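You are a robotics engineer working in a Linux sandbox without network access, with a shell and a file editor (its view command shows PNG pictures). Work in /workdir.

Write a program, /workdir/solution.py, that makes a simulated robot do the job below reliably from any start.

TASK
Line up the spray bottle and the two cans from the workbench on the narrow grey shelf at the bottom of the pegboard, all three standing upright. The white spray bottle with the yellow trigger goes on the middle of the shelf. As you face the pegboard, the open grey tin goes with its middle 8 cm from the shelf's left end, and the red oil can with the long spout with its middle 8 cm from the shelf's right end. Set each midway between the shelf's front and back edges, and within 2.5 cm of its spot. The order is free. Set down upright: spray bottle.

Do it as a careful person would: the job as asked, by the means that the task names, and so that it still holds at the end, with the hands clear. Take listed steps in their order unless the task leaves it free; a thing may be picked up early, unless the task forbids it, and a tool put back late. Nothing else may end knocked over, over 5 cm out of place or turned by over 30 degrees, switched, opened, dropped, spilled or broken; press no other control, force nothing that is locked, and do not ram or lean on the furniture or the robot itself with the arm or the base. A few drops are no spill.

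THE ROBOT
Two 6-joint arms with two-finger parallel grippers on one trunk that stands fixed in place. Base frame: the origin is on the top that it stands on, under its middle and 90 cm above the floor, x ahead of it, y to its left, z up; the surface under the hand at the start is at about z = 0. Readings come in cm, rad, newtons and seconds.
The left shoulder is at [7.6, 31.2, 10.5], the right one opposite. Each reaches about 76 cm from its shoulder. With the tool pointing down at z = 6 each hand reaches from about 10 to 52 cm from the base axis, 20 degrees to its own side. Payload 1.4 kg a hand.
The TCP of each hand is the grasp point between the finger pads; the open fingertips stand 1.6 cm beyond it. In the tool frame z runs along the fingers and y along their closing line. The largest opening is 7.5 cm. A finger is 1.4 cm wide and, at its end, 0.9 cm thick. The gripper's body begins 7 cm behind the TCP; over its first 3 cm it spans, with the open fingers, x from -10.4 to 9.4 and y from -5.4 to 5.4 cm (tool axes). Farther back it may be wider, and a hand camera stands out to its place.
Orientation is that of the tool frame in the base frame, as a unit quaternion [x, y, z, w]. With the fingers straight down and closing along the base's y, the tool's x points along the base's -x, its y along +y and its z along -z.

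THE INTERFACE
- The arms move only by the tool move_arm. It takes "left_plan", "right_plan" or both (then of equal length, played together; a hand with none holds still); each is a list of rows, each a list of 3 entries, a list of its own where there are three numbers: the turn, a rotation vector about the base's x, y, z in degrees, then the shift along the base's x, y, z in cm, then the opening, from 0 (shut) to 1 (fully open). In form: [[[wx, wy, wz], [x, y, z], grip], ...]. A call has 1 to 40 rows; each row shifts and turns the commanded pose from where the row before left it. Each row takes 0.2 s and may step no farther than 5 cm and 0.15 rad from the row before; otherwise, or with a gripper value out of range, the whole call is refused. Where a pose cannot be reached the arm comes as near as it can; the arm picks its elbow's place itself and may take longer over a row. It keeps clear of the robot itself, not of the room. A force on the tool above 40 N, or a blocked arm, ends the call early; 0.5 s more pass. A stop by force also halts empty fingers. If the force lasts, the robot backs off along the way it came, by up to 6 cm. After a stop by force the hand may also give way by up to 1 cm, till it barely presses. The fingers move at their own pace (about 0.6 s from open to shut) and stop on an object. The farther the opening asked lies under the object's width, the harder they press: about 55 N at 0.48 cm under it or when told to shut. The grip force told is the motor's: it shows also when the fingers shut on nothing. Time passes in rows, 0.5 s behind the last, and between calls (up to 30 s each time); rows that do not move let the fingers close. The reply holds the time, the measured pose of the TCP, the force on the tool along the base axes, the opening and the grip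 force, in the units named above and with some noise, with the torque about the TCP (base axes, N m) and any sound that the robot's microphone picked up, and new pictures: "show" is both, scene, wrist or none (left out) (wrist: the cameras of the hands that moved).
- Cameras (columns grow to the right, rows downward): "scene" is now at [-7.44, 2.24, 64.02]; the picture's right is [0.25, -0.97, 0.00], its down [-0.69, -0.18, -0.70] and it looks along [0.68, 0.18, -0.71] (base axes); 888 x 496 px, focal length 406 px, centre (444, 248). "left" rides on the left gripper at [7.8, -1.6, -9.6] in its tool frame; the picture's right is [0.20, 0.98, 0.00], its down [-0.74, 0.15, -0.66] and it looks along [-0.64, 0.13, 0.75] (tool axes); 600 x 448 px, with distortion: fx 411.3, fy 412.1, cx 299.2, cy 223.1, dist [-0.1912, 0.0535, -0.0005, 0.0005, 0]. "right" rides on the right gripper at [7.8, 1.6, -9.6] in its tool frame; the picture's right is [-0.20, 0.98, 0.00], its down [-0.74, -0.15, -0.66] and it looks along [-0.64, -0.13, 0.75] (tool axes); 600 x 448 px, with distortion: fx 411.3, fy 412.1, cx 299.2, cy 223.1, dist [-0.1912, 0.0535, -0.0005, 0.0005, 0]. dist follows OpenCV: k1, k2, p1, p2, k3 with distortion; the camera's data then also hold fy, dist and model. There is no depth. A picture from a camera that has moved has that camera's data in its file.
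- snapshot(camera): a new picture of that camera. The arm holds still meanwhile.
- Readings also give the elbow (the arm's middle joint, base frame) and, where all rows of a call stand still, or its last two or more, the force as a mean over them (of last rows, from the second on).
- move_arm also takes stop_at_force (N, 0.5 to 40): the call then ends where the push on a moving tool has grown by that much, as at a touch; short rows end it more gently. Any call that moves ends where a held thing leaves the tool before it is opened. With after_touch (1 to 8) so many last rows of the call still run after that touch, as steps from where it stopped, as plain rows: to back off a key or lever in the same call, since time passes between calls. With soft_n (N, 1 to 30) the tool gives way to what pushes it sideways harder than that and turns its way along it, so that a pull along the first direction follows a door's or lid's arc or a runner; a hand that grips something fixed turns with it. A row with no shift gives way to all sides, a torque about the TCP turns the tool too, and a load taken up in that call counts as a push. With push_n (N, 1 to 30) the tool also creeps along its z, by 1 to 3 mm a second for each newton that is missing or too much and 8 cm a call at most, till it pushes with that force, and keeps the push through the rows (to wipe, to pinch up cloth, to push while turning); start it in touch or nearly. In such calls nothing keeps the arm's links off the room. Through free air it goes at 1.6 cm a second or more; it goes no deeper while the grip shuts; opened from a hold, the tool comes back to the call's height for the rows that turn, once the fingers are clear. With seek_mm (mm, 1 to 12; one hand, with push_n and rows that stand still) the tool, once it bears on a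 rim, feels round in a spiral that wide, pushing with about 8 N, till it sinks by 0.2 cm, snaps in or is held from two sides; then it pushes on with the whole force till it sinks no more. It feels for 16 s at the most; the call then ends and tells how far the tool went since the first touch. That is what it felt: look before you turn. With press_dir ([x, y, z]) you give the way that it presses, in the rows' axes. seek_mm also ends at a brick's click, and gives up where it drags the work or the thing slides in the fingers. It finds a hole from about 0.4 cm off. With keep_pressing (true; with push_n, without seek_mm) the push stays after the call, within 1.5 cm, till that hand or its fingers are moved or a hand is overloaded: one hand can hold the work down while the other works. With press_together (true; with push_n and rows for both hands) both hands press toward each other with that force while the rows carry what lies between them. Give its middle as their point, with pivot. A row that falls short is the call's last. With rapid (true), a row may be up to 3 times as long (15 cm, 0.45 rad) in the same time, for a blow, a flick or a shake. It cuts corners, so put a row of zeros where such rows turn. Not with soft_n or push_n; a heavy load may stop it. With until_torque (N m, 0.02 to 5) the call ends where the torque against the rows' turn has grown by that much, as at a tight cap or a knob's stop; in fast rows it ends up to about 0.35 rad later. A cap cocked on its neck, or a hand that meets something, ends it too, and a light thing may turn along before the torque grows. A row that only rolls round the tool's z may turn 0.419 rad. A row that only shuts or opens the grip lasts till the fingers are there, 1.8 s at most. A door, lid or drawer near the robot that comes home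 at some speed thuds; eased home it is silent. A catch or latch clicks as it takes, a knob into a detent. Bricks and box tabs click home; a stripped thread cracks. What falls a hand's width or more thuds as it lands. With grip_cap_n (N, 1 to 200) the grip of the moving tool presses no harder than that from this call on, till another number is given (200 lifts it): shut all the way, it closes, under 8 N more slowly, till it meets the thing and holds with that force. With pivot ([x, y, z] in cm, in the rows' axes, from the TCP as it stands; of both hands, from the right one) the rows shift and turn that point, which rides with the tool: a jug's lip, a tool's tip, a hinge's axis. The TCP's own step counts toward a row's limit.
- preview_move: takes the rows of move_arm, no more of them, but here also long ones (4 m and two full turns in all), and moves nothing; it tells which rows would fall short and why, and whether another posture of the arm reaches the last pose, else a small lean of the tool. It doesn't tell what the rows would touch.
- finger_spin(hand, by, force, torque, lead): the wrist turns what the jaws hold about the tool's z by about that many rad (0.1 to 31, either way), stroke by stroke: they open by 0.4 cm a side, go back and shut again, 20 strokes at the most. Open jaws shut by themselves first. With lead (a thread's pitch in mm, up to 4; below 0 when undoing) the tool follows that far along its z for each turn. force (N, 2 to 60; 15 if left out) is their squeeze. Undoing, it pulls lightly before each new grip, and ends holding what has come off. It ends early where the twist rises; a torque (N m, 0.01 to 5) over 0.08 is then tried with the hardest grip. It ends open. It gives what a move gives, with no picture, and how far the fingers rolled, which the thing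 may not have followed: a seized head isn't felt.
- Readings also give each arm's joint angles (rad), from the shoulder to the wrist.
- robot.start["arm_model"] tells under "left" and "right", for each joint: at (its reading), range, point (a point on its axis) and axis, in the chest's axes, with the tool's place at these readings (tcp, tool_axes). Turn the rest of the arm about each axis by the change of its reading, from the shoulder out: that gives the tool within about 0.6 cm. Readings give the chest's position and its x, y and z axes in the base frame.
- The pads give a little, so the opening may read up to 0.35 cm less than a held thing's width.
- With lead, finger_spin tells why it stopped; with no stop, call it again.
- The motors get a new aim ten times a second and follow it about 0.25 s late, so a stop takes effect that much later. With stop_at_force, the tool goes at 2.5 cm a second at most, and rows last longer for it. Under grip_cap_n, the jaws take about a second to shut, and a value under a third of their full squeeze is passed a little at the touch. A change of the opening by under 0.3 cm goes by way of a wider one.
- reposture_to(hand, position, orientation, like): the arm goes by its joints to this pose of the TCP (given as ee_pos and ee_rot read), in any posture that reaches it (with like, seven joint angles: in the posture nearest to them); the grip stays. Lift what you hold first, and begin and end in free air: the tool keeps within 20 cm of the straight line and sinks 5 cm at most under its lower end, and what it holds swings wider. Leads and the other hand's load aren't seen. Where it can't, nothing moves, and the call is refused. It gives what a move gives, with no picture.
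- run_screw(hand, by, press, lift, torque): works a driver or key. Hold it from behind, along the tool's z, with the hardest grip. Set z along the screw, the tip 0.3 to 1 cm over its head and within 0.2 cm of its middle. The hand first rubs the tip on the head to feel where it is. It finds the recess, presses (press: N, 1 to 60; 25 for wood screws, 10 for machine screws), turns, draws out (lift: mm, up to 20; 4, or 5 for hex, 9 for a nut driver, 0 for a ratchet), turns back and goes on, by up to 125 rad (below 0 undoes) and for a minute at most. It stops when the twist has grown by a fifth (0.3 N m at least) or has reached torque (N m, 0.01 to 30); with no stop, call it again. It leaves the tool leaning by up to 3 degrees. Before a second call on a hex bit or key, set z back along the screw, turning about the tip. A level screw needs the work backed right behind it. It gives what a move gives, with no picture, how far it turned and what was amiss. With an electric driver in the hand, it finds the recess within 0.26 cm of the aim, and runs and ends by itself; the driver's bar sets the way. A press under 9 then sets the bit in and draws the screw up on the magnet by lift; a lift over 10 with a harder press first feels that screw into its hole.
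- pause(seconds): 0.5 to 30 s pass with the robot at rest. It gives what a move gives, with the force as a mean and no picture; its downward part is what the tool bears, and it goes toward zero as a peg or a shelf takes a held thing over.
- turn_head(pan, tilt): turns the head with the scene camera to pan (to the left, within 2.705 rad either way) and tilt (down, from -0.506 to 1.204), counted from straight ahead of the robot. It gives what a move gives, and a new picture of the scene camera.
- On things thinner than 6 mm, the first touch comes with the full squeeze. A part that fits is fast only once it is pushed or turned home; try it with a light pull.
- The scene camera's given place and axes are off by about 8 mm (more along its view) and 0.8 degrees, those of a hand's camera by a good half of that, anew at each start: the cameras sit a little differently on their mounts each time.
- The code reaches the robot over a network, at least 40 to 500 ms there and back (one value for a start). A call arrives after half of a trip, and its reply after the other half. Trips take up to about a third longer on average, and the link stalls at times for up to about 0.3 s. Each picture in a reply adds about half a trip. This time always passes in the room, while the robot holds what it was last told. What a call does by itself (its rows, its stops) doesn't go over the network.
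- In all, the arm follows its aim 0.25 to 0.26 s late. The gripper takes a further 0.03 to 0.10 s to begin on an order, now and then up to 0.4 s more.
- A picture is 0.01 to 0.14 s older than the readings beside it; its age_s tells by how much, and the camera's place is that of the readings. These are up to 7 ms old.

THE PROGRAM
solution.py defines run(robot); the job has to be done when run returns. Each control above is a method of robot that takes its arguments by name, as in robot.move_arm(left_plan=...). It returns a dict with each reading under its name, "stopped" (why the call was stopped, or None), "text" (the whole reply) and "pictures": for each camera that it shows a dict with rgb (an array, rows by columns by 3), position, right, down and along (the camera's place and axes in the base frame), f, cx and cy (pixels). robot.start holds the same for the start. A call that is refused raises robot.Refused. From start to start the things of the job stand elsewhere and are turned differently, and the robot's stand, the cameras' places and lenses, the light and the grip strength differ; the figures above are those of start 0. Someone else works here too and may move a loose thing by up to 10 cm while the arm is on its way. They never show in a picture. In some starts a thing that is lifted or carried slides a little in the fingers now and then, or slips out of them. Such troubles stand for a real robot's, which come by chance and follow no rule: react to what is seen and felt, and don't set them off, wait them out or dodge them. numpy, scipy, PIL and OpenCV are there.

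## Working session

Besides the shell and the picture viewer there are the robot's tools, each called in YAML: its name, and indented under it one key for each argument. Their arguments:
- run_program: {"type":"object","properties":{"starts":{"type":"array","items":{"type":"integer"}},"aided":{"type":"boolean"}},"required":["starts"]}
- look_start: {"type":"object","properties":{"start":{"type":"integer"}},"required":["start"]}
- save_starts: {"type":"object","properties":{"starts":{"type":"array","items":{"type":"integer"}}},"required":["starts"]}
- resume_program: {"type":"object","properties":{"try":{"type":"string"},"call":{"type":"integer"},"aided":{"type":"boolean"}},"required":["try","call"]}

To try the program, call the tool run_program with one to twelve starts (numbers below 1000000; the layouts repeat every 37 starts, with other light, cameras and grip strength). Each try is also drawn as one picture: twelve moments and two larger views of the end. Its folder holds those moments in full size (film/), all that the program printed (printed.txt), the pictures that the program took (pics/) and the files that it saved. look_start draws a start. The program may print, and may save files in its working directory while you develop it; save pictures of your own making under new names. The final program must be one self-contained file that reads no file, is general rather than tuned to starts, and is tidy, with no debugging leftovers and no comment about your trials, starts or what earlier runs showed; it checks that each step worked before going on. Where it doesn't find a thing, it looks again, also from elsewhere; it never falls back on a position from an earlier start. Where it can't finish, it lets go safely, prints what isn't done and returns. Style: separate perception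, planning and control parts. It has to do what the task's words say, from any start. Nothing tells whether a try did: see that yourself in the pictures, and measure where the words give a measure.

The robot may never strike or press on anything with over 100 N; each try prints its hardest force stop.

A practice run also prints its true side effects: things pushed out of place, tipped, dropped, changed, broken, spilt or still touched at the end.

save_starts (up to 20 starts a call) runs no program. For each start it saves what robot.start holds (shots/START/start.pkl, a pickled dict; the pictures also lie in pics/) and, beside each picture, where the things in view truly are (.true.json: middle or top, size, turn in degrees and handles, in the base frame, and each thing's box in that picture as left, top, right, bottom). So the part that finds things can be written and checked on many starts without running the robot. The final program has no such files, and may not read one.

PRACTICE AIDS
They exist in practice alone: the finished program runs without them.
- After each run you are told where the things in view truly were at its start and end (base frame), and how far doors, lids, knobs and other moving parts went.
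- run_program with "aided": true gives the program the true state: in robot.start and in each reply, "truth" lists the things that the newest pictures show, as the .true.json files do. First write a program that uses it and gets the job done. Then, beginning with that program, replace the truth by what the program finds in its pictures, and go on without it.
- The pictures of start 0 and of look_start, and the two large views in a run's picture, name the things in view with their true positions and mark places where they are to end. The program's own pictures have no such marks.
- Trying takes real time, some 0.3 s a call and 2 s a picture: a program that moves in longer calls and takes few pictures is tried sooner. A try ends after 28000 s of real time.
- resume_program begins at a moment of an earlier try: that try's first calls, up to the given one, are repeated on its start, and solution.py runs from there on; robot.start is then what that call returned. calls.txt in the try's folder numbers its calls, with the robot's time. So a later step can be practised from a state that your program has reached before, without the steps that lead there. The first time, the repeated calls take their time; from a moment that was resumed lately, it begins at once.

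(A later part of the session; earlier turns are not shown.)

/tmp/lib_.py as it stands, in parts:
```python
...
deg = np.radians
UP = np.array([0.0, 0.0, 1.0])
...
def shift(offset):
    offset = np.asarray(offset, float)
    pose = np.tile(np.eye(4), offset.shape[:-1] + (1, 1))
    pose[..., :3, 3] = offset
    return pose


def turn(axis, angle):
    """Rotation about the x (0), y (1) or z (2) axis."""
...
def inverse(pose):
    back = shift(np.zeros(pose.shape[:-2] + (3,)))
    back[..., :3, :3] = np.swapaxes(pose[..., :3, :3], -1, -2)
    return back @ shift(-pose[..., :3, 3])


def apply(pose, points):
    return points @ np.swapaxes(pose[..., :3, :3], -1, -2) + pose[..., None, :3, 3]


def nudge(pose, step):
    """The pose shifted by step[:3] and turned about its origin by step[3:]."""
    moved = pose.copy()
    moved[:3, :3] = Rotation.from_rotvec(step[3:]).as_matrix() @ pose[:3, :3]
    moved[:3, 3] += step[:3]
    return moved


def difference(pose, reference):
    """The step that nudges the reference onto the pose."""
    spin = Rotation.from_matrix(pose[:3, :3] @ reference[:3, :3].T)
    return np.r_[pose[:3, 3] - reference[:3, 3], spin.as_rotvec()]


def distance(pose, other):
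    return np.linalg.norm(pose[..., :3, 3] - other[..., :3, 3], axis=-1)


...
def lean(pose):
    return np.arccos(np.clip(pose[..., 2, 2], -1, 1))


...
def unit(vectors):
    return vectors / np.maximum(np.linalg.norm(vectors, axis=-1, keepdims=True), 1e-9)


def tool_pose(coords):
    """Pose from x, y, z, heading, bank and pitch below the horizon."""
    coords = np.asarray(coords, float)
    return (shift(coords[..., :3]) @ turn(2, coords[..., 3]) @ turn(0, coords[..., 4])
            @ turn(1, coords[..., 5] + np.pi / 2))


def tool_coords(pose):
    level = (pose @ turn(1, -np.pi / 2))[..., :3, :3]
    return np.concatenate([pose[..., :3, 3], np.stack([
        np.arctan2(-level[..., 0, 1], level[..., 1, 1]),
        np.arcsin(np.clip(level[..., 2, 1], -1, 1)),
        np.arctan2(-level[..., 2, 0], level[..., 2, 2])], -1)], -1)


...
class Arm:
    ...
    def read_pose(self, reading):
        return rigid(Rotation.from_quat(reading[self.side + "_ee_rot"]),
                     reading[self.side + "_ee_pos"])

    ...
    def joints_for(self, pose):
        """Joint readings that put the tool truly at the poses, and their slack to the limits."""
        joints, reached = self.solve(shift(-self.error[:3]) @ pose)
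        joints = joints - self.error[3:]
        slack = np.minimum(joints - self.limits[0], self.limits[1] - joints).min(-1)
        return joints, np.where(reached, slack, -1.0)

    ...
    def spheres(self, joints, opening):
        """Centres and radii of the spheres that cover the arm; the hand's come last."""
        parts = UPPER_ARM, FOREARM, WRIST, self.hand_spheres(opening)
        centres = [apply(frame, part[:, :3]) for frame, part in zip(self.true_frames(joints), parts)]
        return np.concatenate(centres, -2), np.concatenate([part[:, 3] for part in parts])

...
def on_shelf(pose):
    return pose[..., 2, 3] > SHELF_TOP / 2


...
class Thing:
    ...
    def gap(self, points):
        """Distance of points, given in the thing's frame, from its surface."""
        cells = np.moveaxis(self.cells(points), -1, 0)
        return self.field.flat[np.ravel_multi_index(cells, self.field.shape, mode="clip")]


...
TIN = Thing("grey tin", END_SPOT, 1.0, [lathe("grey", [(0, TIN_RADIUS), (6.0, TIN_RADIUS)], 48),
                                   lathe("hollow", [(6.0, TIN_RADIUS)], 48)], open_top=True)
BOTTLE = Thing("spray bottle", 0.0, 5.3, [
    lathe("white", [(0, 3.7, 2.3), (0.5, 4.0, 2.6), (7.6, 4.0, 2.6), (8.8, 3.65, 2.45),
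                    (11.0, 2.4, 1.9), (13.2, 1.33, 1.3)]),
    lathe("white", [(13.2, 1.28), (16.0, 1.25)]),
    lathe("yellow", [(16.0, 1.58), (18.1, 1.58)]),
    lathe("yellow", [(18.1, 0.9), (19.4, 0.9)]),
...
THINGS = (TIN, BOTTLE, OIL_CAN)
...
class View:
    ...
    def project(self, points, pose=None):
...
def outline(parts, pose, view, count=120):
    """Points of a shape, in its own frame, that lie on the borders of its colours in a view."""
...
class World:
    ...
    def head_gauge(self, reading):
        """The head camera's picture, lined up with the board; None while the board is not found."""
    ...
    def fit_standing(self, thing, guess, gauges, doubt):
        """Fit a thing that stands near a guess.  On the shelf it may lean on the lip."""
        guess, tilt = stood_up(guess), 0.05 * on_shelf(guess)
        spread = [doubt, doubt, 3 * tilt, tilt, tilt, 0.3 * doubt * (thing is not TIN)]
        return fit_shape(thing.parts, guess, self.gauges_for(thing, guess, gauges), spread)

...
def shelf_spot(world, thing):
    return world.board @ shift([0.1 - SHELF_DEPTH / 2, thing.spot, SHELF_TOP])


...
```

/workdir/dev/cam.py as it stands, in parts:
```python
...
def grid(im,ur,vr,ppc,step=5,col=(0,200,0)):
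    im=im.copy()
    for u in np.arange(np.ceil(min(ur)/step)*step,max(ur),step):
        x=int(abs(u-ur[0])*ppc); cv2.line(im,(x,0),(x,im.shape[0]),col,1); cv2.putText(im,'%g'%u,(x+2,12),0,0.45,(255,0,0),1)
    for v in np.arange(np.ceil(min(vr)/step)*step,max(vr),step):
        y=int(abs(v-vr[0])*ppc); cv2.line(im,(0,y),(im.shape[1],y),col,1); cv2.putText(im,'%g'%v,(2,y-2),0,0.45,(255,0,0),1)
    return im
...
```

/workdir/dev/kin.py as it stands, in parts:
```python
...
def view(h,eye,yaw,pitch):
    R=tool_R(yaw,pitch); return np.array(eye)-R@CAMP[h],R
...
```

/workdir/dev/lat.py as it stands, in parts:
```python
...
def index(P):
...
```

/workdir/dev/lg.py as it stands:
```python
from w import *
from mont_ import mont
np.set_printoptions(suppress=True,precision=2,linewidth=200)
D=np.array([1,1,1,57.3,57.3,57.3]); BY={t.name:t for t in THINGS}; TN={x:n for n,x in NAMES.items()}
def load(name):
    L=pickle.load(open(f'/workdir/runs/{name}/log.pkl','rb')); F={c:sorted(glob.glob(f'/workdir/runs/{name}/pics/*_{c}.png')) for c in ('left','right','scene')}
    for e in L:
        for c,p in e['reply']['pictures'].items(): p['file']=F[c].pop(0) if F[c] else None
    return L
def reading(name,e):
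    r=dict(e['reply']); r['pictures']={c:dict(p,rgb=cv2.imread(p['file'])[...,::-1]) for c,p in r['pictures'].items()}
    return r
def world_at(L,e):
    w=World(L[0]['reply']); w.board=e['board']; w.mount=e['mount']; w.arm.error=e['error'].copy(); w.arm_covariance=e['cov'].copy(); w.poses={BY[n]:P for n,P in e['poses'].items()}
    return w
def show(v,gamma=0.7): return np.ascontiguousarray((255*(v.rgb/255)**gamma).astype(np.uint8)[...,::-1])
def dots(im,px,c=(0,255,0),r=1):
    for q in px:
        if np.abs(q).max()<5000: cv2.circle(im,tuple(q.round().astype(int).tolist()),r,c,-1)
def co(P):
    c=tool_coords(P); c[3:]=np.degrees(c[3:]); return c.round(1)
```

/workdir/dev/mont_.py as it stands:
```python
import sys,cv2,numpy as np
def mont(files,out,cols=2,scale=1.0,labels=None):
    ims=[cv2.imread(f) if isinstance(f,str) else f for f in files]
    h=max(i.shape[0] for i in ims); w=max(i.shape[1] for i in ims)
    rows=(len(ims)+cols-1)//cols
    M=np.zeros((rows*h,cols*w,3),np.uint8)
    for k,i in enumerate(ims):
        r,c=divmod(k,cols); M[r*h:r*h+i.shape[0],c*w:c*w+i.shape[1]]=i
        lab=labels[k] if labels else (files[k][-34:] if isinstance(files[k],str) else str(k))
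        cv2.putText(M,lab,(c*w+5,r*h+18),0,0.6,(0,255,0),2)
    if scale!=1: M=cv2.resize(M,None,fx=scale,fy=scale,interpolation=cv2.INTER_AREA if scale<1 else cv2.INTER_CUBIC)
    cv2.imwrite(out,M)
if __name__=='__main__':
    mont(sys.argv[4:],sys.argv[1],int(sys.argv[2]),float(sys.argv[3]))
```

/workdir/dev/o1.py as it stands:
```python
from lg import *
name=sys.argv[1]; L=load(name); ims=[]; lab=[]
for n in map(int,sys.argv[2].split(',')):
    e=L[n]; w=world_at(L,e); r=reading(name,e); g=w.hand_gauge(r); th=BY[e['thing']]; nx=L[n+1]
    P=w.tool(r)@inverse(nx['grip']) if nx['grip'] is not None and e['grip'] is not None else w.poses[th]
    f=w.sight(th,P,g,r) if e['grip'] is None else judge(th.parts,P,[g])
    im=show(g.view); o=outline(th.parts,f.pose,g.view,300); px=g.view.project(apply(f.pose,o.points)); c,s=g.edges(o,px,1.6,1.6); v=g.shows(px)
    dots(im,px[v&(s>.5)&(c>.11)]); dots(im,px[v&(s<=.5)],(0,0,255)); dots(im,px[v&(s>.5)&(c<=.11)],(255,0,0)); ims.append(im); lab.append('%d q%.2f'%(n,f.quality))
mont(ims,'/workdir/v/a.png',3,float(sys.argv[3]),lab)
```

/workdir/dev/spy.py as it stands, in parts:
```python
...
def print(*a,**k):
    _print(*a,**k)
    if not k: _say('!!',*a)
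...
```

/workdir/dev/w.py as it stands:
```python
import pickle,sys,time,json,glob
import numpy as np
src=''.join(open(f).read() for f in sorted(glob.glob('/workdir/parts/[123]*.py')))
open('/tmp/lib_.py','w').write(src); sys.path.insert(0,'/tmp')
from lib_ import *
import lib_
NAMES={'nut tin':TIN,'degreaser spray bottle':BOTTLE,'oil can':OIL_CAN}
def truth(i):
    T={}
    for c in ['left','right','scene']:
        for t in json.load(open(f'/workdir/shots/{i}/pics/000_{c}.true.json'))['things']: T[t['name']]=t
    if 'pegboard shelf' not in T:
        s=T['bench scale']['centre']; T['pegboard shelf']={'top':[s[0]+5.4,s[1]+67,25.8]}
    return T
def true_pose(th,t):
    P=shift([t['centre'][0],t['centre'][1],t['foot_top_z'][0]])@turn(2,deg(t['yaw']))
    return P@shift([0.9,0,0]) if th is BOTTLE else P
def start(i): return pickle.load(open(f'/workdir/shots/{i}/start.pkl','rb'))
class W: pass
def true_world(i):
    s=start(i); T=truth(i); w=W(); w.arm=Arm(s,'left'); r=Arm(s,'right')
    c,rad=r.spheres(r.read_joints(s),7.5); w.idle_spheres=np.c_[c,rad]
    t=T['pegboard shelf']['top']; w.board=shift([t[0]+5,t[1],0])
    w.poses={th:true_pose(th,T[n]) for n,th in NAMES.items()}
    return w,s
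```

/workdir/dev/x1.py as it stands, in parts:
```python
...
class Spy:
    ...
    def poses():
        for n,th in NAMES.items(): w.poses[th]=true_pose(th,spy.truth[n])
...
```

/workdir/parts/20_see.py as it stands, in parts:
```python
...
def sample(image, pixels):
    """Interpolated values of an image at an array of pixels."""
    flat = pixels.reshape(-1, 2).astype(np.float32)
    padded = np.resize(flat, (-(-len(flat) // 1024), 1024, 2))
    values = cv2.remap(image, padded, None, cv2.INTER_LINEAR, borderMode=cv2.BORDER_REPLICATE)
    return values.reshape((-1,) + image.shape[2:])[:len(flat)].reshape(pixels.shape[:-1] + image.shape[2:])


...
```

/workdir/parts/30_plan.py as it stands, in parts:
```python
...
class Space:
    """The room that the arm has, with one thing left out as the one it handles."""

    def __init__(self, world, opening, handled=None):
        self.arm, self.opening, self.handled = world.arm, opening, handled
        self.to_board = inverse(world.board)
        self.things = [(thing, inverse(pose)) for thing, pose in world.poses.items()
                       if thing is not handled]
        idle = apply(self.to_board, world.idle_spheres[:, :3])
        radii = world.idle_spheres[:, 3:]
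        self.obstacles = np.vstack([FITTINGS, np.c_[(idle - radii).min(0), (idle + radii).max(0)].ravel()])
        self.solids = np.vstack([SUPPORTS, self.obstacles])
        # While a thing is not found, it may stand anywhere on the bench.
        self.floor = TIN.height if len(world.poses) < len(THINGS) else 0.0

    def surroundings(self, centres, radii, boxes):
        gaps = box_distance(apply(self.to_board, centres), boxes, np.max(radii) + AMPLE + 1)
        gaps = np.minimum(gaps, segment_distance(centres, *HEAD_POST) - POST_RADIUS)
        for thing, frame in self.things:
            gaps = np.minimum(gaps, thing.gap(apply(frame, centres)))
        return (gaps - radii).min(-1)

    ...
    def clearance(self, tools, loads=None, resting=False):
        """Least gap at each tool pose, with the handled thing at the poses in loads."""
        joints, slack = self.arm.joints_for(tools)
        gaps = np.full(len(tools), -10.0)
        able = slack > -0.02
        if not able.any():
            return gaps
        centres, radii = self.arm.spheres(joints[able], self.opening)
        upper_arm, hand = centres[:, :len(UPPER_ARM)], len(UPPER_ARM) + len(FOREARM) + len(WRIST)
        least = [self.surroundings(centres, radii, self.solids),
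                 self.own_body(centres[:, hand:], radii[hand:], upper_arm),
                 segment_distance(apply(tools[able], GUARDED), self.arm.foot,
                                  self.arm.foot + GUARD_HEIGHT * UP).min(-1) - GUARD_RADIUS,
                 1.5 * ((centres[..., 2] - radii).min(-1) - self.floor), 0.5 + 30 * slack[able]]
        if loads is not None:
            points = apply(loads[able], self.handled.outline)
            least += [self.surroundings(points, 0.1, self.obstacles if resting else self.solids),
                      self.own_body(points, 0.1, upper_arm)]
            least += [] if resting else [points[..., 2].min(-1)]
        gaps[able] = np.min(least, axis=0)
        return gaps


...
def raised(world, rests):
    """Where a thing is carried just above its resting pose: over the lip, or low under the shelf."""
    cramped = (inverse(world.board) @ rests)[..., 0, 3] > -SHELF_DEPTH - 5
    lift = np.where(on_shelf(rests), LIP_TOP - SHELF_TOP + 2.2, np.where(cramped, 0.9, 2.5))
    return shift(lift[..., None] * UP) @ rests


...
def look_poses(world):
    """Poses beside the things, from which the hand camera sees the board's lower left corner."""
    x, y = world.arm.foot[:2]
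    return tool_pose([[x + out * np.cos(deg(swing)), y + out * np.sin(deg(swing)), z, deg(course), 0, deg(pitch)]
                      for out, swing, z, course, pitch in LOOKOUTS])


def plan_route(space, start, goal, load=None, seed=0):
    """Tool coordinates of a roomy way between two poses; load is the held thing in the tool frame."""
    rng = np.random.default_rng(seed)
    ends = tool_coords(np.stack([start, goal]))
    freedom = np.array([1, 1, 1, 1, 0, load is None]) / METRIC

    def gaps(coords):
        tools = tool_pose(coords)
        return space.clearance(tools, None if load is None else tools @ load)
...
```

```bash
cd /workdir && python - <<'E'
import re
def sub(f,a,b,n=1):
    s=open(f).read(); assert s.count(a)>=1,(f,a); open(f,'w').write(s.replace(a,b) if n==0 else s.replace(a,b,n))
f='parts/30_plan.py'
sub(f,'''    """The room that the arm has, with one thing left out as the one it handles."""

    def __init__(self, world, opening, handled=None):
        self.arm, self.opening, self.handled = world.arm, opening, handled
''','''    """The room that the arm has, with one thing left out as the one it handles.

    The hand keeps above the floor, which is the bench unless it is raised.
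    """

    def __init__(self, world, opening, handled=None, floor=0.0):
        self.arm, self.opening, self.handled, self.floor = world.arm, opening, handled, floor
''')
sub(f,'''        # While a thing is not found, it may stand anywhere on the bench.
        self.floor = TIN.height if len(world.poses) < len(THINGS) else 0.0
''','')
sub(f,'''        least = [self.surroundings(centres, radii, self.solids),''','''        lowest = centres[..., 2] - radii
        least = [self.surroundings(centres, radii, self.solids),''')
sub(f,'''                 1.5 * ((centres[..., 2] - radii).min(-1) - self.floor), 0.5 + 30 * slack[able]]''',
'''                 1.5 * lowest.min(-1), 1.5 * (lowest[:, hand:].min(-1) - self.floor), 0.5 + 30 * slack[able]]''')
sub(f,'''def plan_route(space''','''def plan_rise(space, start, height):
    """Tool coordinates of a way that leads as straight up as the joints allow; None if it is barred."""
    way = [tool_coords(start)]
    outward = unit((start[:3, 3] - space.arm.foot) * [1, 1, 0])
    out, tip = (grid.ravel() for grid in np.meshgrid(np.arange(0, 2.1, 0.25), deg(np.arange(-12, 12.5))))
    steps = np.c_[np.outer(out, outward) + 1.5 * UP, 0 * out, 0 * out, tip]
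    while way[-1][2] < height:
        slack = space.arm.joints_for(tool_pose(way[-1] + steps))[1]
        way.append(way[-1] + steps[np.argmin(4 * out + 18 * np.abs(tip) + 300 * np.maximum(0, 0.1 - slack))])
    gaps = space.clearance(tool_pose(way))
    return np.array(way) if gaps.min() > min(1.0, gaps[0] - 0.5) else None


def plan_route(space''')
f='parts/20_see.py'
sub(f,'''np.resize(flat, (-(-len(flat) // 1024), 1024, 2))''','''np.resize(flat, (len(flat) // 1024 + 1, 1024, 2))''')
E
cd dev; export OMP_NUM_THREADS=1; cat > q2.py <<'E'
from w import *
np.set_printoptions(suppress=True,precision=1,linewidth=200)
print(sample(np.zeros((5,5),np.float32),np.zeros((0,12,2))).shape)
seen=set()
for i in range(37):
    w,s=true_world(i); P=w.arm.read_pose(s); poses=w.poses; w.poses={}
    way=plan_rise(Space(w,7.5),P,27.5)
    if way is None: print(i,'NONE'); continue
    sp=Space(w,7.5); g0=sp.clearance(tool_pose(way))
    sp=Space(w,7.5,floor=22.5); L=look_poses(w)[0]; route=plan_route(sp,tool_pose(way[-1]),L)
    full=np.vstack([way]+[np.linspace(a,b,20) for a,b in zip(route,route[1:])])
    c,r=w.arm.spheres(w.arm.joints_for(tool_pose(full))[0],7.5)
    tg=np.min([(t.gap(apply(inverse(p),c))-r).min(-1) for t,p in poses.items()],0)
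    key=tuple(P[:2,3].round())
    if key not in seen or tg.min()<2: print(i,'pitch',np.degrees(way[::2,5]).round(),way[-1,:3]-way[0,:3],'things %.1f->%.1f, %.1f'%(tg[0],tg[:len(way)].min(),tg[len(way):].min()),'fixed %.1f'%g0.min(),len(route),sp.clearance(tool_pose(full[len(way):])).min().round(1))
    seen.add(key)
E
python q2.py
```

```text
(0, 12)
0 pitch [90. 90. 79. 68. 57. 46.] [ 0.  0. 15.] things 7.1->7.1, 7.2 fixed 3.5 2 3.5
2 pitch [90. 87. 80. 72. 66. 59.] [ 0.  0. 15.] things 2.0->2.0, 5.8 fixed 2.7 2 3.8
7 pitch [90. 87. 79. 72. 65. 59.] [ 0.  0. 15.] things 0.9->0.9, 5.3 fixed 2.7 2 3.5
12 NONE
14 pitch [90. 88. 77. 66. 55. 43.] [ 0.  0. 15.] things 1.3->1.1, 6.1 fixed 3.5 2 3.8
15 pitch [90. 87. 79. 72. 64. 58.] [ 0.  0. 15.] things 0.7->0.7, 5.1 fixed 3.5 2 3.5
19 pitch [90. 88. 80. 73. 66. 59.] [ 0.  0. 15.] things 2.0->2.0, 5.7 fixed 2.7 2 3.9
21 NONE
22 pitch [90. 83. 75. 68. 60.] [ 0.   0.  13.5] things 4.9->4.9, 5.7 fixed 1.3 2 3.7
31 pitch [90. 84. 77. 70. 63.] [ 0.   0.  13.5] things 1.5->1.5, 5.4 fixed 3.2 2 4.0
34 pitch [90. 87. 79. 72. 65. 58.] [ 0.  0. 15.] things 1.6->1.6, 5.2 fixed 3.4 2 3.7
```

```bash
cd /workdir/dev; export OMP_NUM_THREADS=1; cat > q3.py <<'E'
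from w import *
np.set_printoptions(suppress=True,precision=1,linewidth=200)
w,s=true_world(12); P=w.arm.read_pose(s); w.poses={}; space=Space(w,7.5); start=P
print(np.degrees(w.arm.limits), np.degrees(tool_coords(P)[3:]))
way = [tool_coords(start)]
outward = unit((start[:3, 3] - space.arm.foot) * [1, 1, 0])
out, tip = (grid.ravel() for grid in np.meshgrid(np.arange(0, 2.1, 0.25), deg(np.arange(-12, 12.5))))
steps = np.c_[np.outer(out, outward) + 1.5 * UP, 0 * out, 0 * out, tip]
while way[-1][2] < 27.5:
    slack = space.arm.joints_for(tool_pose(way[-1] + steps))[1]
    way.append(way[-1] + steps[np.argmin(4 * out + 18 * np.abs(tip) + 300 * np.maximum(0, 0.1 - slack))])
    q,sl=w.arm.joints_for(tool_pose(way[-1])); print(way[-1][:3],np.degrees(way[-1][5]).round(),np.degrees(q),sl.round(2),space.clearance(tool_pose(way[-1:])))
E
python q3.py
```

```text
[[-173.  -88.    2.  -88.  -88. -118.]
 [ 148.  118.  175.   88.   88.  118.]] [ 0.3  0.3 89.7]
[15.9 53.4 15.4] 90.0 [58.6  0.5 97.5 81.6  0.1 58.3] 0.11 [3.9]
[15.9 53.4 16.9] 81.0 [63.6 -2.9 96.3 82.   8.2 63. ] 0.1 [3.6]
[15.9 53.4 18.4] 69.0 [71.1 -6.1 96.  82.5 20.  69.4] 0.1 [3.4]
[15.9 53.4 19.9] 58.0 [78.4 -7.5 95.3 84.5 31.5 76. ] 0.06 [2.4]
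[15.9 53.4 21.4] 57.0 [79.1 -6.7 91.2 87.8 32.6 76.6] 0.0 [0.6]
[15.9 53.4 22.9] 57.0 [79.1 -5.5 86.5 91.3 32.6 76.6] -0.06 [-10.]
[15.9 53.4 24.4] 56.0 [79.8 -4.2 81.8 94.9 33.6 77.3] -0.12 [-10.]
[15.9 53.4 25.9] 56.0 [79.8 -2.5 76.4 98.6 33.6 77.3] -0.19 [-10.]
[15.9 53.4 27.4] 55.0 [ 80.4  -0.7  70.9 102.5  34.7  77.9] -0.25 [-10.]
[15.9 53.4 28.9] 53.0 [ 81.8   1.2  65.4 106.6  36.8  79.3] -0.32 [-10.]
```

```bash
cd /workdir && python - <<'E'
s=open('parts/30_plan.py').read()
a=s.index('def plan_rise'); b=s.index('def plan_route')
s=s[:a]+'''def plan_rise(space, start, height):
    """Tool coordinates of a way straight up, on which the wrist tips as it must; None if it is barred."""
    across = unit(np.cross(start[:3, 3] - space.arm.foot, UP))
    way = [start]
    while way[-1][2, 3] < height:
        steps = np.array([nudge(way[-1], np.r_[1.5 * UP, tip * across]) for tip in deg(np.arange(15))])
        way.append(steps[np.argmax(np.minimum(space.arm.joints_for(steps)[1], 0.1))])
    gaps = space.clearance(np.array(way))
    return tool_coords(np.array(way)) if gaps.min() > min(1.0, gaps[0] - 0.5) else None


'''+s[b:]
open('parts/30_plan.py','w').write(s)
E
cd dev; export OMP_NUM_THREADS=1; python q2.py
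```

```text
(0, 12)
0 pitch [90. 90. 84. 78. 72. 67.] [ 0.  0. 15.] things 7.1->7.1, 7.7 fixed 3.5 2 3.1
2 pitch [90. 87. 80. 72. 66. 59.] [ 0.  0. 15.] things 2.0->2.0, 6.1 fixed 2.7 2 3.8
7 pitch [90. 87. 79. 72. 65. 58.] [ 0.  0. 15.] things 0.9->0.9, 5.3 fixed 2.7 2 4.1
12 pitch [90. 88. 85. 83. 80. 77.] [ 0.  0. 15.] things 4.9->4.8, 4.8 fixed 3.6 5 3.7
14 pitch [90. 88. 82. 77. 71. 66.] [ 0.  0. 15.] things 1.3->0.7, 5.2 fixed 3.6 5 3.6
15 pitch [90. 87. 79. 72. 65. 60.] [ 0.  0. 15.] things 0.7->0.7, 5.2 fixed 3.5 6 3.6
19 pitch [90. 88. 80. 73. 66. 59.] [ 0.  0. 15.] things 2.0->2.0, 5.7 fixed 2.7 2 3.9
22 pitch [90. 84. 77. 70. 63.] [ 0.   0.  13.5] things 4.9->4.9, 4.9 fixed 1.3 2 3.6
31 pitch [90. 84. 77. 69. 63.] [ 0.   0.  13.5] things 1.5->1.5, 5.4 fixed 3.2 2 4.0
34 pitch [90. 87. 80. 73. 66. 60.] [ 0.  0. 15.] things 1.6->1.6, 3.5 fixed 3.4 6 3.7
```

```bash
cd /workdir/dev; export OMP_NUM_THREADS=1; cat > d1.py <<'E'
"""head-camera samples with truth"""
from lg import *
import os
def true_full(th,t,off):
    c=np.array(t['centre'])+off
    return shift(np.r_[c[:2],t['foot_top_z'][0]])@turn(2,deg(t['yaw']))@shift([.9*(th is BOTTLE),0,0])
def samples(names,every=3):
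    for name in names:
        L=load(name); k=0
        sh=[e['truth']['pegboard shelf'] for e in L if 'pegboard shelf' in e['truth']][0]
        for e in L[1:]:
            if 'scene' not in e['reply']['pictures'] or e['board'] is None: continue
            k+=1
            if k%every: continue
            r=reading(name,e); w=world_at(L,e); g=w.head_gauge(r)
            off=np.r_[w.board[:2,3]-np.array(sh['top'][:2])-[5,0],0]
            P={th:true_full(th,e['truth'][n],off) for n,th in NAMES.items() if n in e['truth'] and e['truth'][n]['tilt']<2 and not(e['grip'] is not None and e['thing']==th.name)}
            w.poses=P
            yield name,e,w,g,P
RUNS=['007_start5','007_start13']+['010_start%d'%i for i in (0,3,7,10,14,16,22)]
if __name__=='__main__':
    rng=np.random.default_rng(0); rows=[]
    for name,e,w,g,P in samples(RUNS,4):
        for th,p in P.items():
            f=w.fit_standing(th,p,[g],0.4)
            if f.seen<0.25: continue
            rows.append((th.name,bool(on_shelf(p)),1,f.quality,f.seen,distance(f.pose,p),np.degrees(lean(f.pose)),name,e['n']))
            a=rng.uniform(0,6.28); d=rng.uniform(3,10)*np.array([np.cos(a),np.sin(a),0])
            if on_shelf(p): d=np.array([0,rng.choice([-1,1])*rng.uniform(3,10),0])
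            f=w.fit_standing(th,shift(d)@p,[g],0.4)
            if f.seen>.25: rows.append((th.name,bool(on_shelf(p)),0,f.quality,f.seen,distance(f.pose,p),0,name,e['n']))
    pickle.dump(rows,open('/tmp/rows.pkl','wb'))
    for th in THINGS:
        for sh in (False,True):
            for true in (1,0):
                R=np.array([r[3:7] for r in rows if r[:3]==(th.name,sh,true) and r[4]>.35])
                if len(R): print(th.name[:3],'shelf' if sh else 'bench',true,len(R),'q',np.percentile(R[:,0],[0,5,25,50,75,95,100]),*(['err',np.percentile(R[:,2],[50,95,100]),'lean',np.percentile(R[:,3],[50,95,100])] if true else []))
E
time python d1.py
```

```text
gre bench 1 39 q [0.53 0.74 0.83 0.87 0.88 0.91 0.92] err [0.19 0.41 0.43] lean [0. 0. 0.]
gre bench 0 37 q [0.02 0.03 0.1  0.16 0.25 0.83 0.86]
gre shelf 1 36 q [0.61 0.7  0.74 0.75 0.77 0.79 0.79] err [0.12 0.22 0.24] lean [2.01 2.36 2.52]
gre shelf 0 34 q [0.06 0.08 0.11 0.21 0.44 0.72 0.73]
spr bench 1 45 q [0.64 0.72 0.75 0.76 0.78 0.8  0.85] err [0.22 0.31 0.32] lean [0. 0. 0.]
spr bench 0 43 q [0.   0.   0.03 0.11 0.19 0.68 0.71]
spr shelf 1 51 q [0.67 0.71 0.74 0.77 0.79 0.86 0.89] err [0.15 0.3  0.45] lean [1.19 1.84 2.03]
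spr shelf 0 51 q [0.15 0.17 0.2  0.34 0.55 0.67 0.7 ]
oil bench 1 58 q [0.77 0.78 0.8  0.82 0.83 0.87 0.88] err [0.17 0.27 0.29] lean [0. 0. 0.]
oil bench 0 58 q [0.02 0.02 0.05 0.09 0.17 0.75 0.87]
oil shelf 1 36 q [0.88 0.88 0.9  0.91 0.92 0.93 0.93] err [0.05 0.12 0.18] lean [0.63 1.12 1.34]
oil shelf 0 36 q [0.14 0.16 0.21 0.24 0.29 0.36 0.9 ]
real	1m7.721s
user	1m6.812s
sys	0m1.580s
```

```bash
cd /workdir/dev; awk '/^[0-9]+ t/{n=$1} n>=48&&n<=58' ../runs/010_start10/log.txt | grep -v hand_gauge | sed 's/lead \[[^]]*\]//;s/  */ /g' | cut -c1-150; echo;  awk '/^[0-9]+ t/{n=$1} n>=152' ../runs/010_start10/log.txt | grep -v hand_gauge | sed 's/lead \[[^]]*\]//;s/  */ /g' | cut -c1-150
```

```text
48 t91 deliver rows 13 [46.7 26.4 39.8 0. -0.4 -7.1] w 2.84 F [ 2. -1. 2.] 
49 t92 deliver/look rows 1 both [46.7 26.4 39.8 0. -0.4 -7.1] w 2.84 F [ 2. -2. 2.] 
 sight_held spr q0.47 s0.27 err [-4.45 0.35 0.31] tilt 5.2/2 yaw -1 true [47.3, 26.8, 37.1] ng2 grip [ 3.7 -0.2 0.3 -4.3 -6.3 -2.4] 0.6s
50 t94 deliver/release rows 2 [46.6 26.3 40. -0.4 -0.4 -7.7] w 6.01 F [ 1. -1. 1.] 
51 t97 survey/travel rows 12 [40.7 26.3 39.4 -0.6 -0.5 -8. ] w 6.01 F [2. 0. 2.] 
52 t100 survey/travel rows 8 [33.1 28.4 36.9 -2.9 -0.2 -2. ] w 6.01 F [ 0. -1. -2.] 
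53 t100 survey/travel/watch/look rows 1 both [33.1 28.4 36.9 -2.9 -0.2 -2. ] w 6.01 F [-0. -1. -3.] 
 fit_standing spr q0.54 s0.87 err [-3.08 0.21 0.2 ] tilt 10.3/0 yaw 7 true [47.6, 26.7, 37.0] 0.1s
 search spr q0.79 s0.96 err [-0.09 -0.1 0.08] tilt 2.0/0 yaw 1 true [47.6, 26.7, 37.0] 0.6s
!! Looking again: the spray bottle is not where it was thought to be.
54 t104 survey/travel rows 7 [29.9 35.2 35.7 3.3 -0.2 12.3] w 6.01 F [ 1. -1. -2.] 
55 t104 survey/travel/watch/look rows 1 both [29.9 35.2 35.7 3.3 -0.2 12.3] w 6.01 F [ 0. -0. -2.] 
56 t107 survey/travel rows 7 [27.2 41.7 34.4 9.3 -0.1 26.9] w 6.01 F [ 0. -2. -2.] 
57 t108 survey/travel/watch/look rows 1 both [27.2 41.7 34.4 9.3 -0.1 26.9] w 6.01 F [ 1. -2. -3.] 
58 t110 survey/travel rows 7 [24.5 48.3 33.1 14.7 -0.2 41.7] w 6.01 F [ 0. -2. -3.] 

152 t275 survey/travel rows 12 [42.3 7.4 35.9 29.8 0.6 6.2] w 3.24 F [ 1. 4. -3.] 
153 t277 survey/travel rows 9 [37.9 17.5 35.3 26.7 -0.1 15.1] w 3.24 F [ 1. -4. 3.] 
154 t278 survey/travel/watch/look rows 1 both [37.9 17.5 35.3 26.7 -0.1 15.1] w 3.24 F [ 1. -3. 1.] 
 fit_standing gre q0.00 s0.00 err [-0.01 -0.04 0. ] tilt 0.0/0 yaw -99 true [47.7, 42.9, 28.8] 0.1s
 search gre q0.83 s0.07 err [ 0.05 0.99 -0.01] tilt 0.1/0 yaw -99 true [47.7, 42.9, 28.8] 0.2s
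 fit_standing oil q0.97 s0.16 err [-0.03 0.13 0.01] tilt 0.4/0 yaw 11 true [48.0, 11.0, 35.2] 0.1s
 search oil q0.97 s0.17 err [-0.16 0.11 0.04] tilt 0.2/0 yaw 102 true [48.0, 11.0, 35.2] 0.3s
155 t282 survey/travel rows 9 [33.6 27.9 34.6 23. -0.4 23.5] w 3.24 F [ 0. -2. 3.] 
156 t282 survey/travel/watch/look rows 1 both [33.6 27.9 34.6 22.9 -0.4 23.5] w 3.24 F [ 0. -2. 1.] 
 fit_standing gre q0.00 s0.00 err [-0.01 -0.04 0. ] tilt 0.0/0 yaw -99 true [47.7, 42.9, 28.8] 0.1s
 search gre q0.00 s0.00 err [-47.38 -42.27 -25.8 ] tilt 0.0/0 yaw -99 true [47.7, 42.9, 28.8] 0.2s
157 t286 survey/travel rows 9 [29. 38.3 33.8 19.3 -0.1 32.7] w 3.24 F [ 1. -0. -4.] 
158 t286 survey/travel/watch/look rows 1 both [29. 38.3 33.8 19.3 -0.1 32.7] w 3.24 F [ 0. -1. -3.] 
159 t289 survey/travel rows 8 [24.3 48.5 33. 15.6 0. 42.1] w 3.24 F [ 1. -1. -4.] 
160 t290 survey/look rows 1 both [24.3 48.5 33.1 15.6 0. 42.1] w 3.24 F [-0. -2. -2.] 
 fit_standing gre q0.70 s0.79 err [ 0.1 -0.04 -0.03] tilt 2.4/0 yaw -99 true [47.7, 42.9, 28.8] 0.1s
!! Not done: the spray bottle does not stand on its spot.
```

```bash
cd /workdir/dev; export OMP_NUM_THREADS=1; grep "sight_held spr" ../runs/010_start10/log.txt | sed 's/  */ /g;s/sight_held spr//' | cut -c1-130; cat > q4.py <<'E'
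from lg import *
for name in ('010_start10','010_start7','010_start22'):
    L=load(name); e=L[-1]; w=world_at(L,e); r=reading(name,e); g=w.head_gauge(r); P=w.poses[BOTTLE]; f=w.fit_standing(BOTTLE,P,[g],.4)
    print(difference(P,shelf_spot(w,BOTTLE))*D,difference(f.pose,shelf_spot(w,BOTTLE))*D,f.quality,f.seen)
E
python q4.py; python o1.py 010_start10 24,26,30,42,46,49 0.7
```

```text
  q0.35 s0.37 err [-0.35 -0.09 -0.08] tilt 2.6/0 yaw 0 true [36.7, 14.0, 11.2] ng1 grip [-0.2 0. 0.1 0.2 -2.2 -0.5] 0.4s
  q0.59 s0.66 err [-0.39 -0.06 -0.09] tilt 3.1/1 yaw -0 true [36.6, 13.9, 13.5] ng2 grip [-0.2 0. 0.1 0.3 -2.1 -0.8] 0.7s
  q0.43 s0.51 err [-0.36 0. 0.01] tilt 1.6/1 yaw -0 true [34.4, 21.1, 21.6] ng2 grip [-0.2 0.1 0.4 -0.2 -1.4 -2.1] 0.6s
  q0.41 s0.71 err [-0.27 -0.04 -0.14] tilt 0.8/2 yaw -1 true [32.2, 25.6, 32.2] ng2 grip [-0.2 0.1 0.4 -0.2 -0.6 -2.5] 0.7s
  q0.32 s0.59 err [-0.23 -0. -0.06] tilt 0.5/1 yaw -0 true [37.3, 27.2, 40.1] ng2 grip [-0.3 0. 0.4 -0.1 -1. -2.5] 1.4s
  q0.36 s0.60 err [-0.24 -0.03 -0.12] tilt 0.4/1 yaw -1 true [37.3, 27.0, 40.9] ng2 grip [-0.3 0.1 0.4 -0.1 -1.2 -2.3] 0.7s
  q0.34 s0.56 err [-0.35 -0.06 -0.14] tilt 0.7/1 yaw -1 true [47.3, 26.9, 40.7] ng2 grip [-0.2 0.1 0.5 0. -1.4 -2.5] 0.7s
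  q0.33 s0.56 err [-0.39 -0.1 -0.11] tilt 0.6/2 yaw -1 true [47.3, 27.2, 39.2] ng2 grip [-0.2 0.1 0.5 -0.1 -2. -2.5] 2.0s
  q0.47 s0.27 err [-4.45 0.35 0.31] tilt 5.2/2 yaw -1 true [47.3, 26.8, 37.1] ng2 grip [ 3.7 -0.2 0.3 -4.3 -6.3 -2.4] 0.6s
[ 2.67  0.71 -0.08  1.9  -2.27  0.28] [ 2.76  0.78 -0.08  2.04 -2.39  0.17] 0.7865636107871584 0.9999999999999999
[ 1.79  1.53  0.01  2.24 -0.9  -1.63] [ 1.93  1.66 -0.01  2.53 -1.08 -1.85] 0.7255686419851535 0.9936708860759494
[ 2.38  0.96 -0.05  2.27 -1.96  1.01] [ 2.51  1.05 -0.07  2.48 -2.1   0.77] 0.7699553263433688 0.9999999999999999Traceback (most recent call last):
  File "/workdir/dev/o1.py", line 4, in <module>
    e=L[n]; w=world_at(L,e); r=reading(name,e); g=w.hand_gauge(r); th=BY[e['thing']]; nx=L[n+1]
                                                  ~~~~~~~~~~~~^^^
  File "/tmp/lib_.py", line 887, in hand_gauge
    view = View(reading["pictures"][self.arm.side], self.mount)
                ~~~~~~~~~~~~~~~~~~~^^^^^^^^^^^^^^^
KeyError: 'left'
```

```bash
cd /workdir/dev; export OMP_NUM_THREADS=1; cat > q4.py <<'E'
from lg import *
name='010_start10'; L=load(name); last=None
for e in L[50:]:
    P=e['poses'].get(BOTTLE.name)
    if P is not None and (last is None or distance(P,last)>.15):
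        w=world_at(L,e); print(e['n'],difference(P,shelf_spot(w,BOTTLE))*D); last=P
e=L[-1]; w=world_at(L,e); r=reading(name,e); g=w.head_gauge(r); im=show(g.view)
for P,c in ((w.poses[BOTTLE],(0,0,255)),(shelf_spot(w,BOTTLE)@shift([.7,-.3,0]),(0,255,0))):
    o=outline(BOTTLE.parts,P,g.view,100); px=g.view.project(apply(P,o.points)); x,y=px.mean(0).astype(int)
    if c[2]: x0,y0=x-70,y-80; big=cv2.resize(im[max(y0,0):y0+160,x0:x0+140],None,fx=5,fy=5,interpolation=cv2.INTER_CUBIC); y0=max(y0,0)
    dots(big,(px-[x0,y0]+.5)*5,c,2)
cv2.imwrite('/workdir/v/a.png',big)
E
python q4.py
```

```text
50 [-4.9   0.91  0.35  3.7   3.72  2.14]
51 [-4.9   0.91  0.    0.    0.    2.26]
54 [ 0.16 -0.53  0.01 -0.9   1.8   2.9 ]
58 [ 0.36 -0.43 -0.01 -0.71  1.53  2.76]
63 [ 0.53 -0.34 -0.01 -0.52  1.18  2.65]
67 [ 0.74 -0.29  0.01 -0.45  0.81  2.46]
82 [ 0.92 -0.17  0.01 -0.17  0.46  2.54]
104 [ 1.19 -0.02  0.    0.13  0.02  2.45]
106 [ 1.42  0.13  0.01  0.69 -0.43  1.61]
109 [ 1.64  0.23  0.    0.9  -0.78  1.31]
111 [ 1.85  0.35 -0.02  1.27 -1.1   0.81]
113 [ 2.19  0.48 -0.02  1.44 -1.72  0.83]
115 [ 2.47  0.61 -0.04  1.66 -2.1   0.7 ]
117 [ 2.65  0.69 -0.06  1.81 -2.31  0.46]
136 [ 2.79  0.77 -0.09  1.93 -2.43  0.38]
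142 [ 2.56  0.79 -0.14  1.49 -1.91  2.55]
155 [ 2.35  0.67 -0.14  1.19 -1.57  3.05]
157 [ 2.59  0.6  -0.05  1.41 -2.41  0.23]
```

View /workdir/v/a.png

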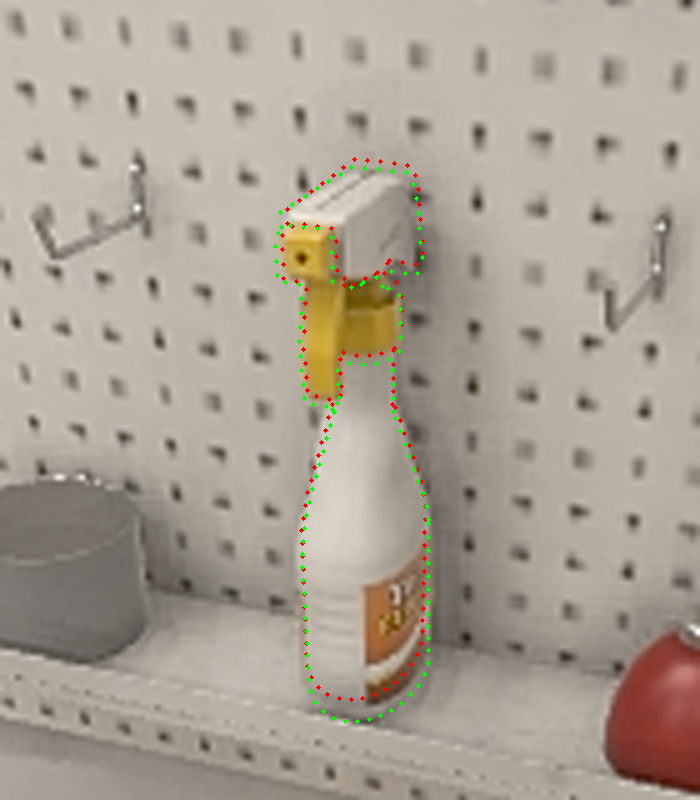

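```bash
cd /workdir/dev; export OMP_NUM_THREADS=1; python - <<'E'
from lg import *
for name in ('010_start10','010_start22'):
    L=load(name); print([(e['n'],e['thing'][:3]) for e in L if 'left' in e['reply']['pictures'] and e.get('grip') is not None])
E
python o1.py 010_start10 43,49 0.8; cp ../v/a.png ../v/b.png;  python o1.py 010_start22 142,150 0.8; python mont_.py ../v/c.png 1 1 ../v/b.png ../v/a.png
```

```text
[(27, 'spr'), (30, 'spr'), (32, 'spr'), (34, 'spr'), (36, 'spr'), (39, 'spr'), (43, 'spr'), (46, 'spr'), (49, 'spr'), (75, 'gre'), (77, 'gre'), (79, 'gre'), (81, 'gre'), (83, 'gre'), (88, 'gre'), (93, 'gre'), (96, 'gre'), (99, 'gre'), (131, 'oil'), (133, 'oil'), (135, 'oil'), (137, 'oil'), (139, 'oil'), (141, 'oil'), (144, 'oil'), (147, 'oil'), (150, 'oil')]
[(31, 'spr'), (34, 'spr'), (36, 'spr'), (38, 'spr'), (40, 'spr'), (42, 'spr'), (46, 'spr'), (51, 'spr'), (54, 'spr'), (79, 'gre'), (81, 'gre'), (83, 'gre'), (85, 'gre'), (87, 'gre'), (89, 'gre'), (92, 'gre'), (94, 'gre'), (97, 'gre'), (128, 'oil'), (130, 'oil'), (132, 'oil'), (134, 'oil'), (136, 'oil'), (138, 'oil'), (142, 'oil'), (144, 'oil'), (147, 'oil'), (150, 'oil'), (152, 'oil'), (155, 'oil'), (157, 'oil'), (160, 'oil'), (163, 'oil'), (166, 'oil')]
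```

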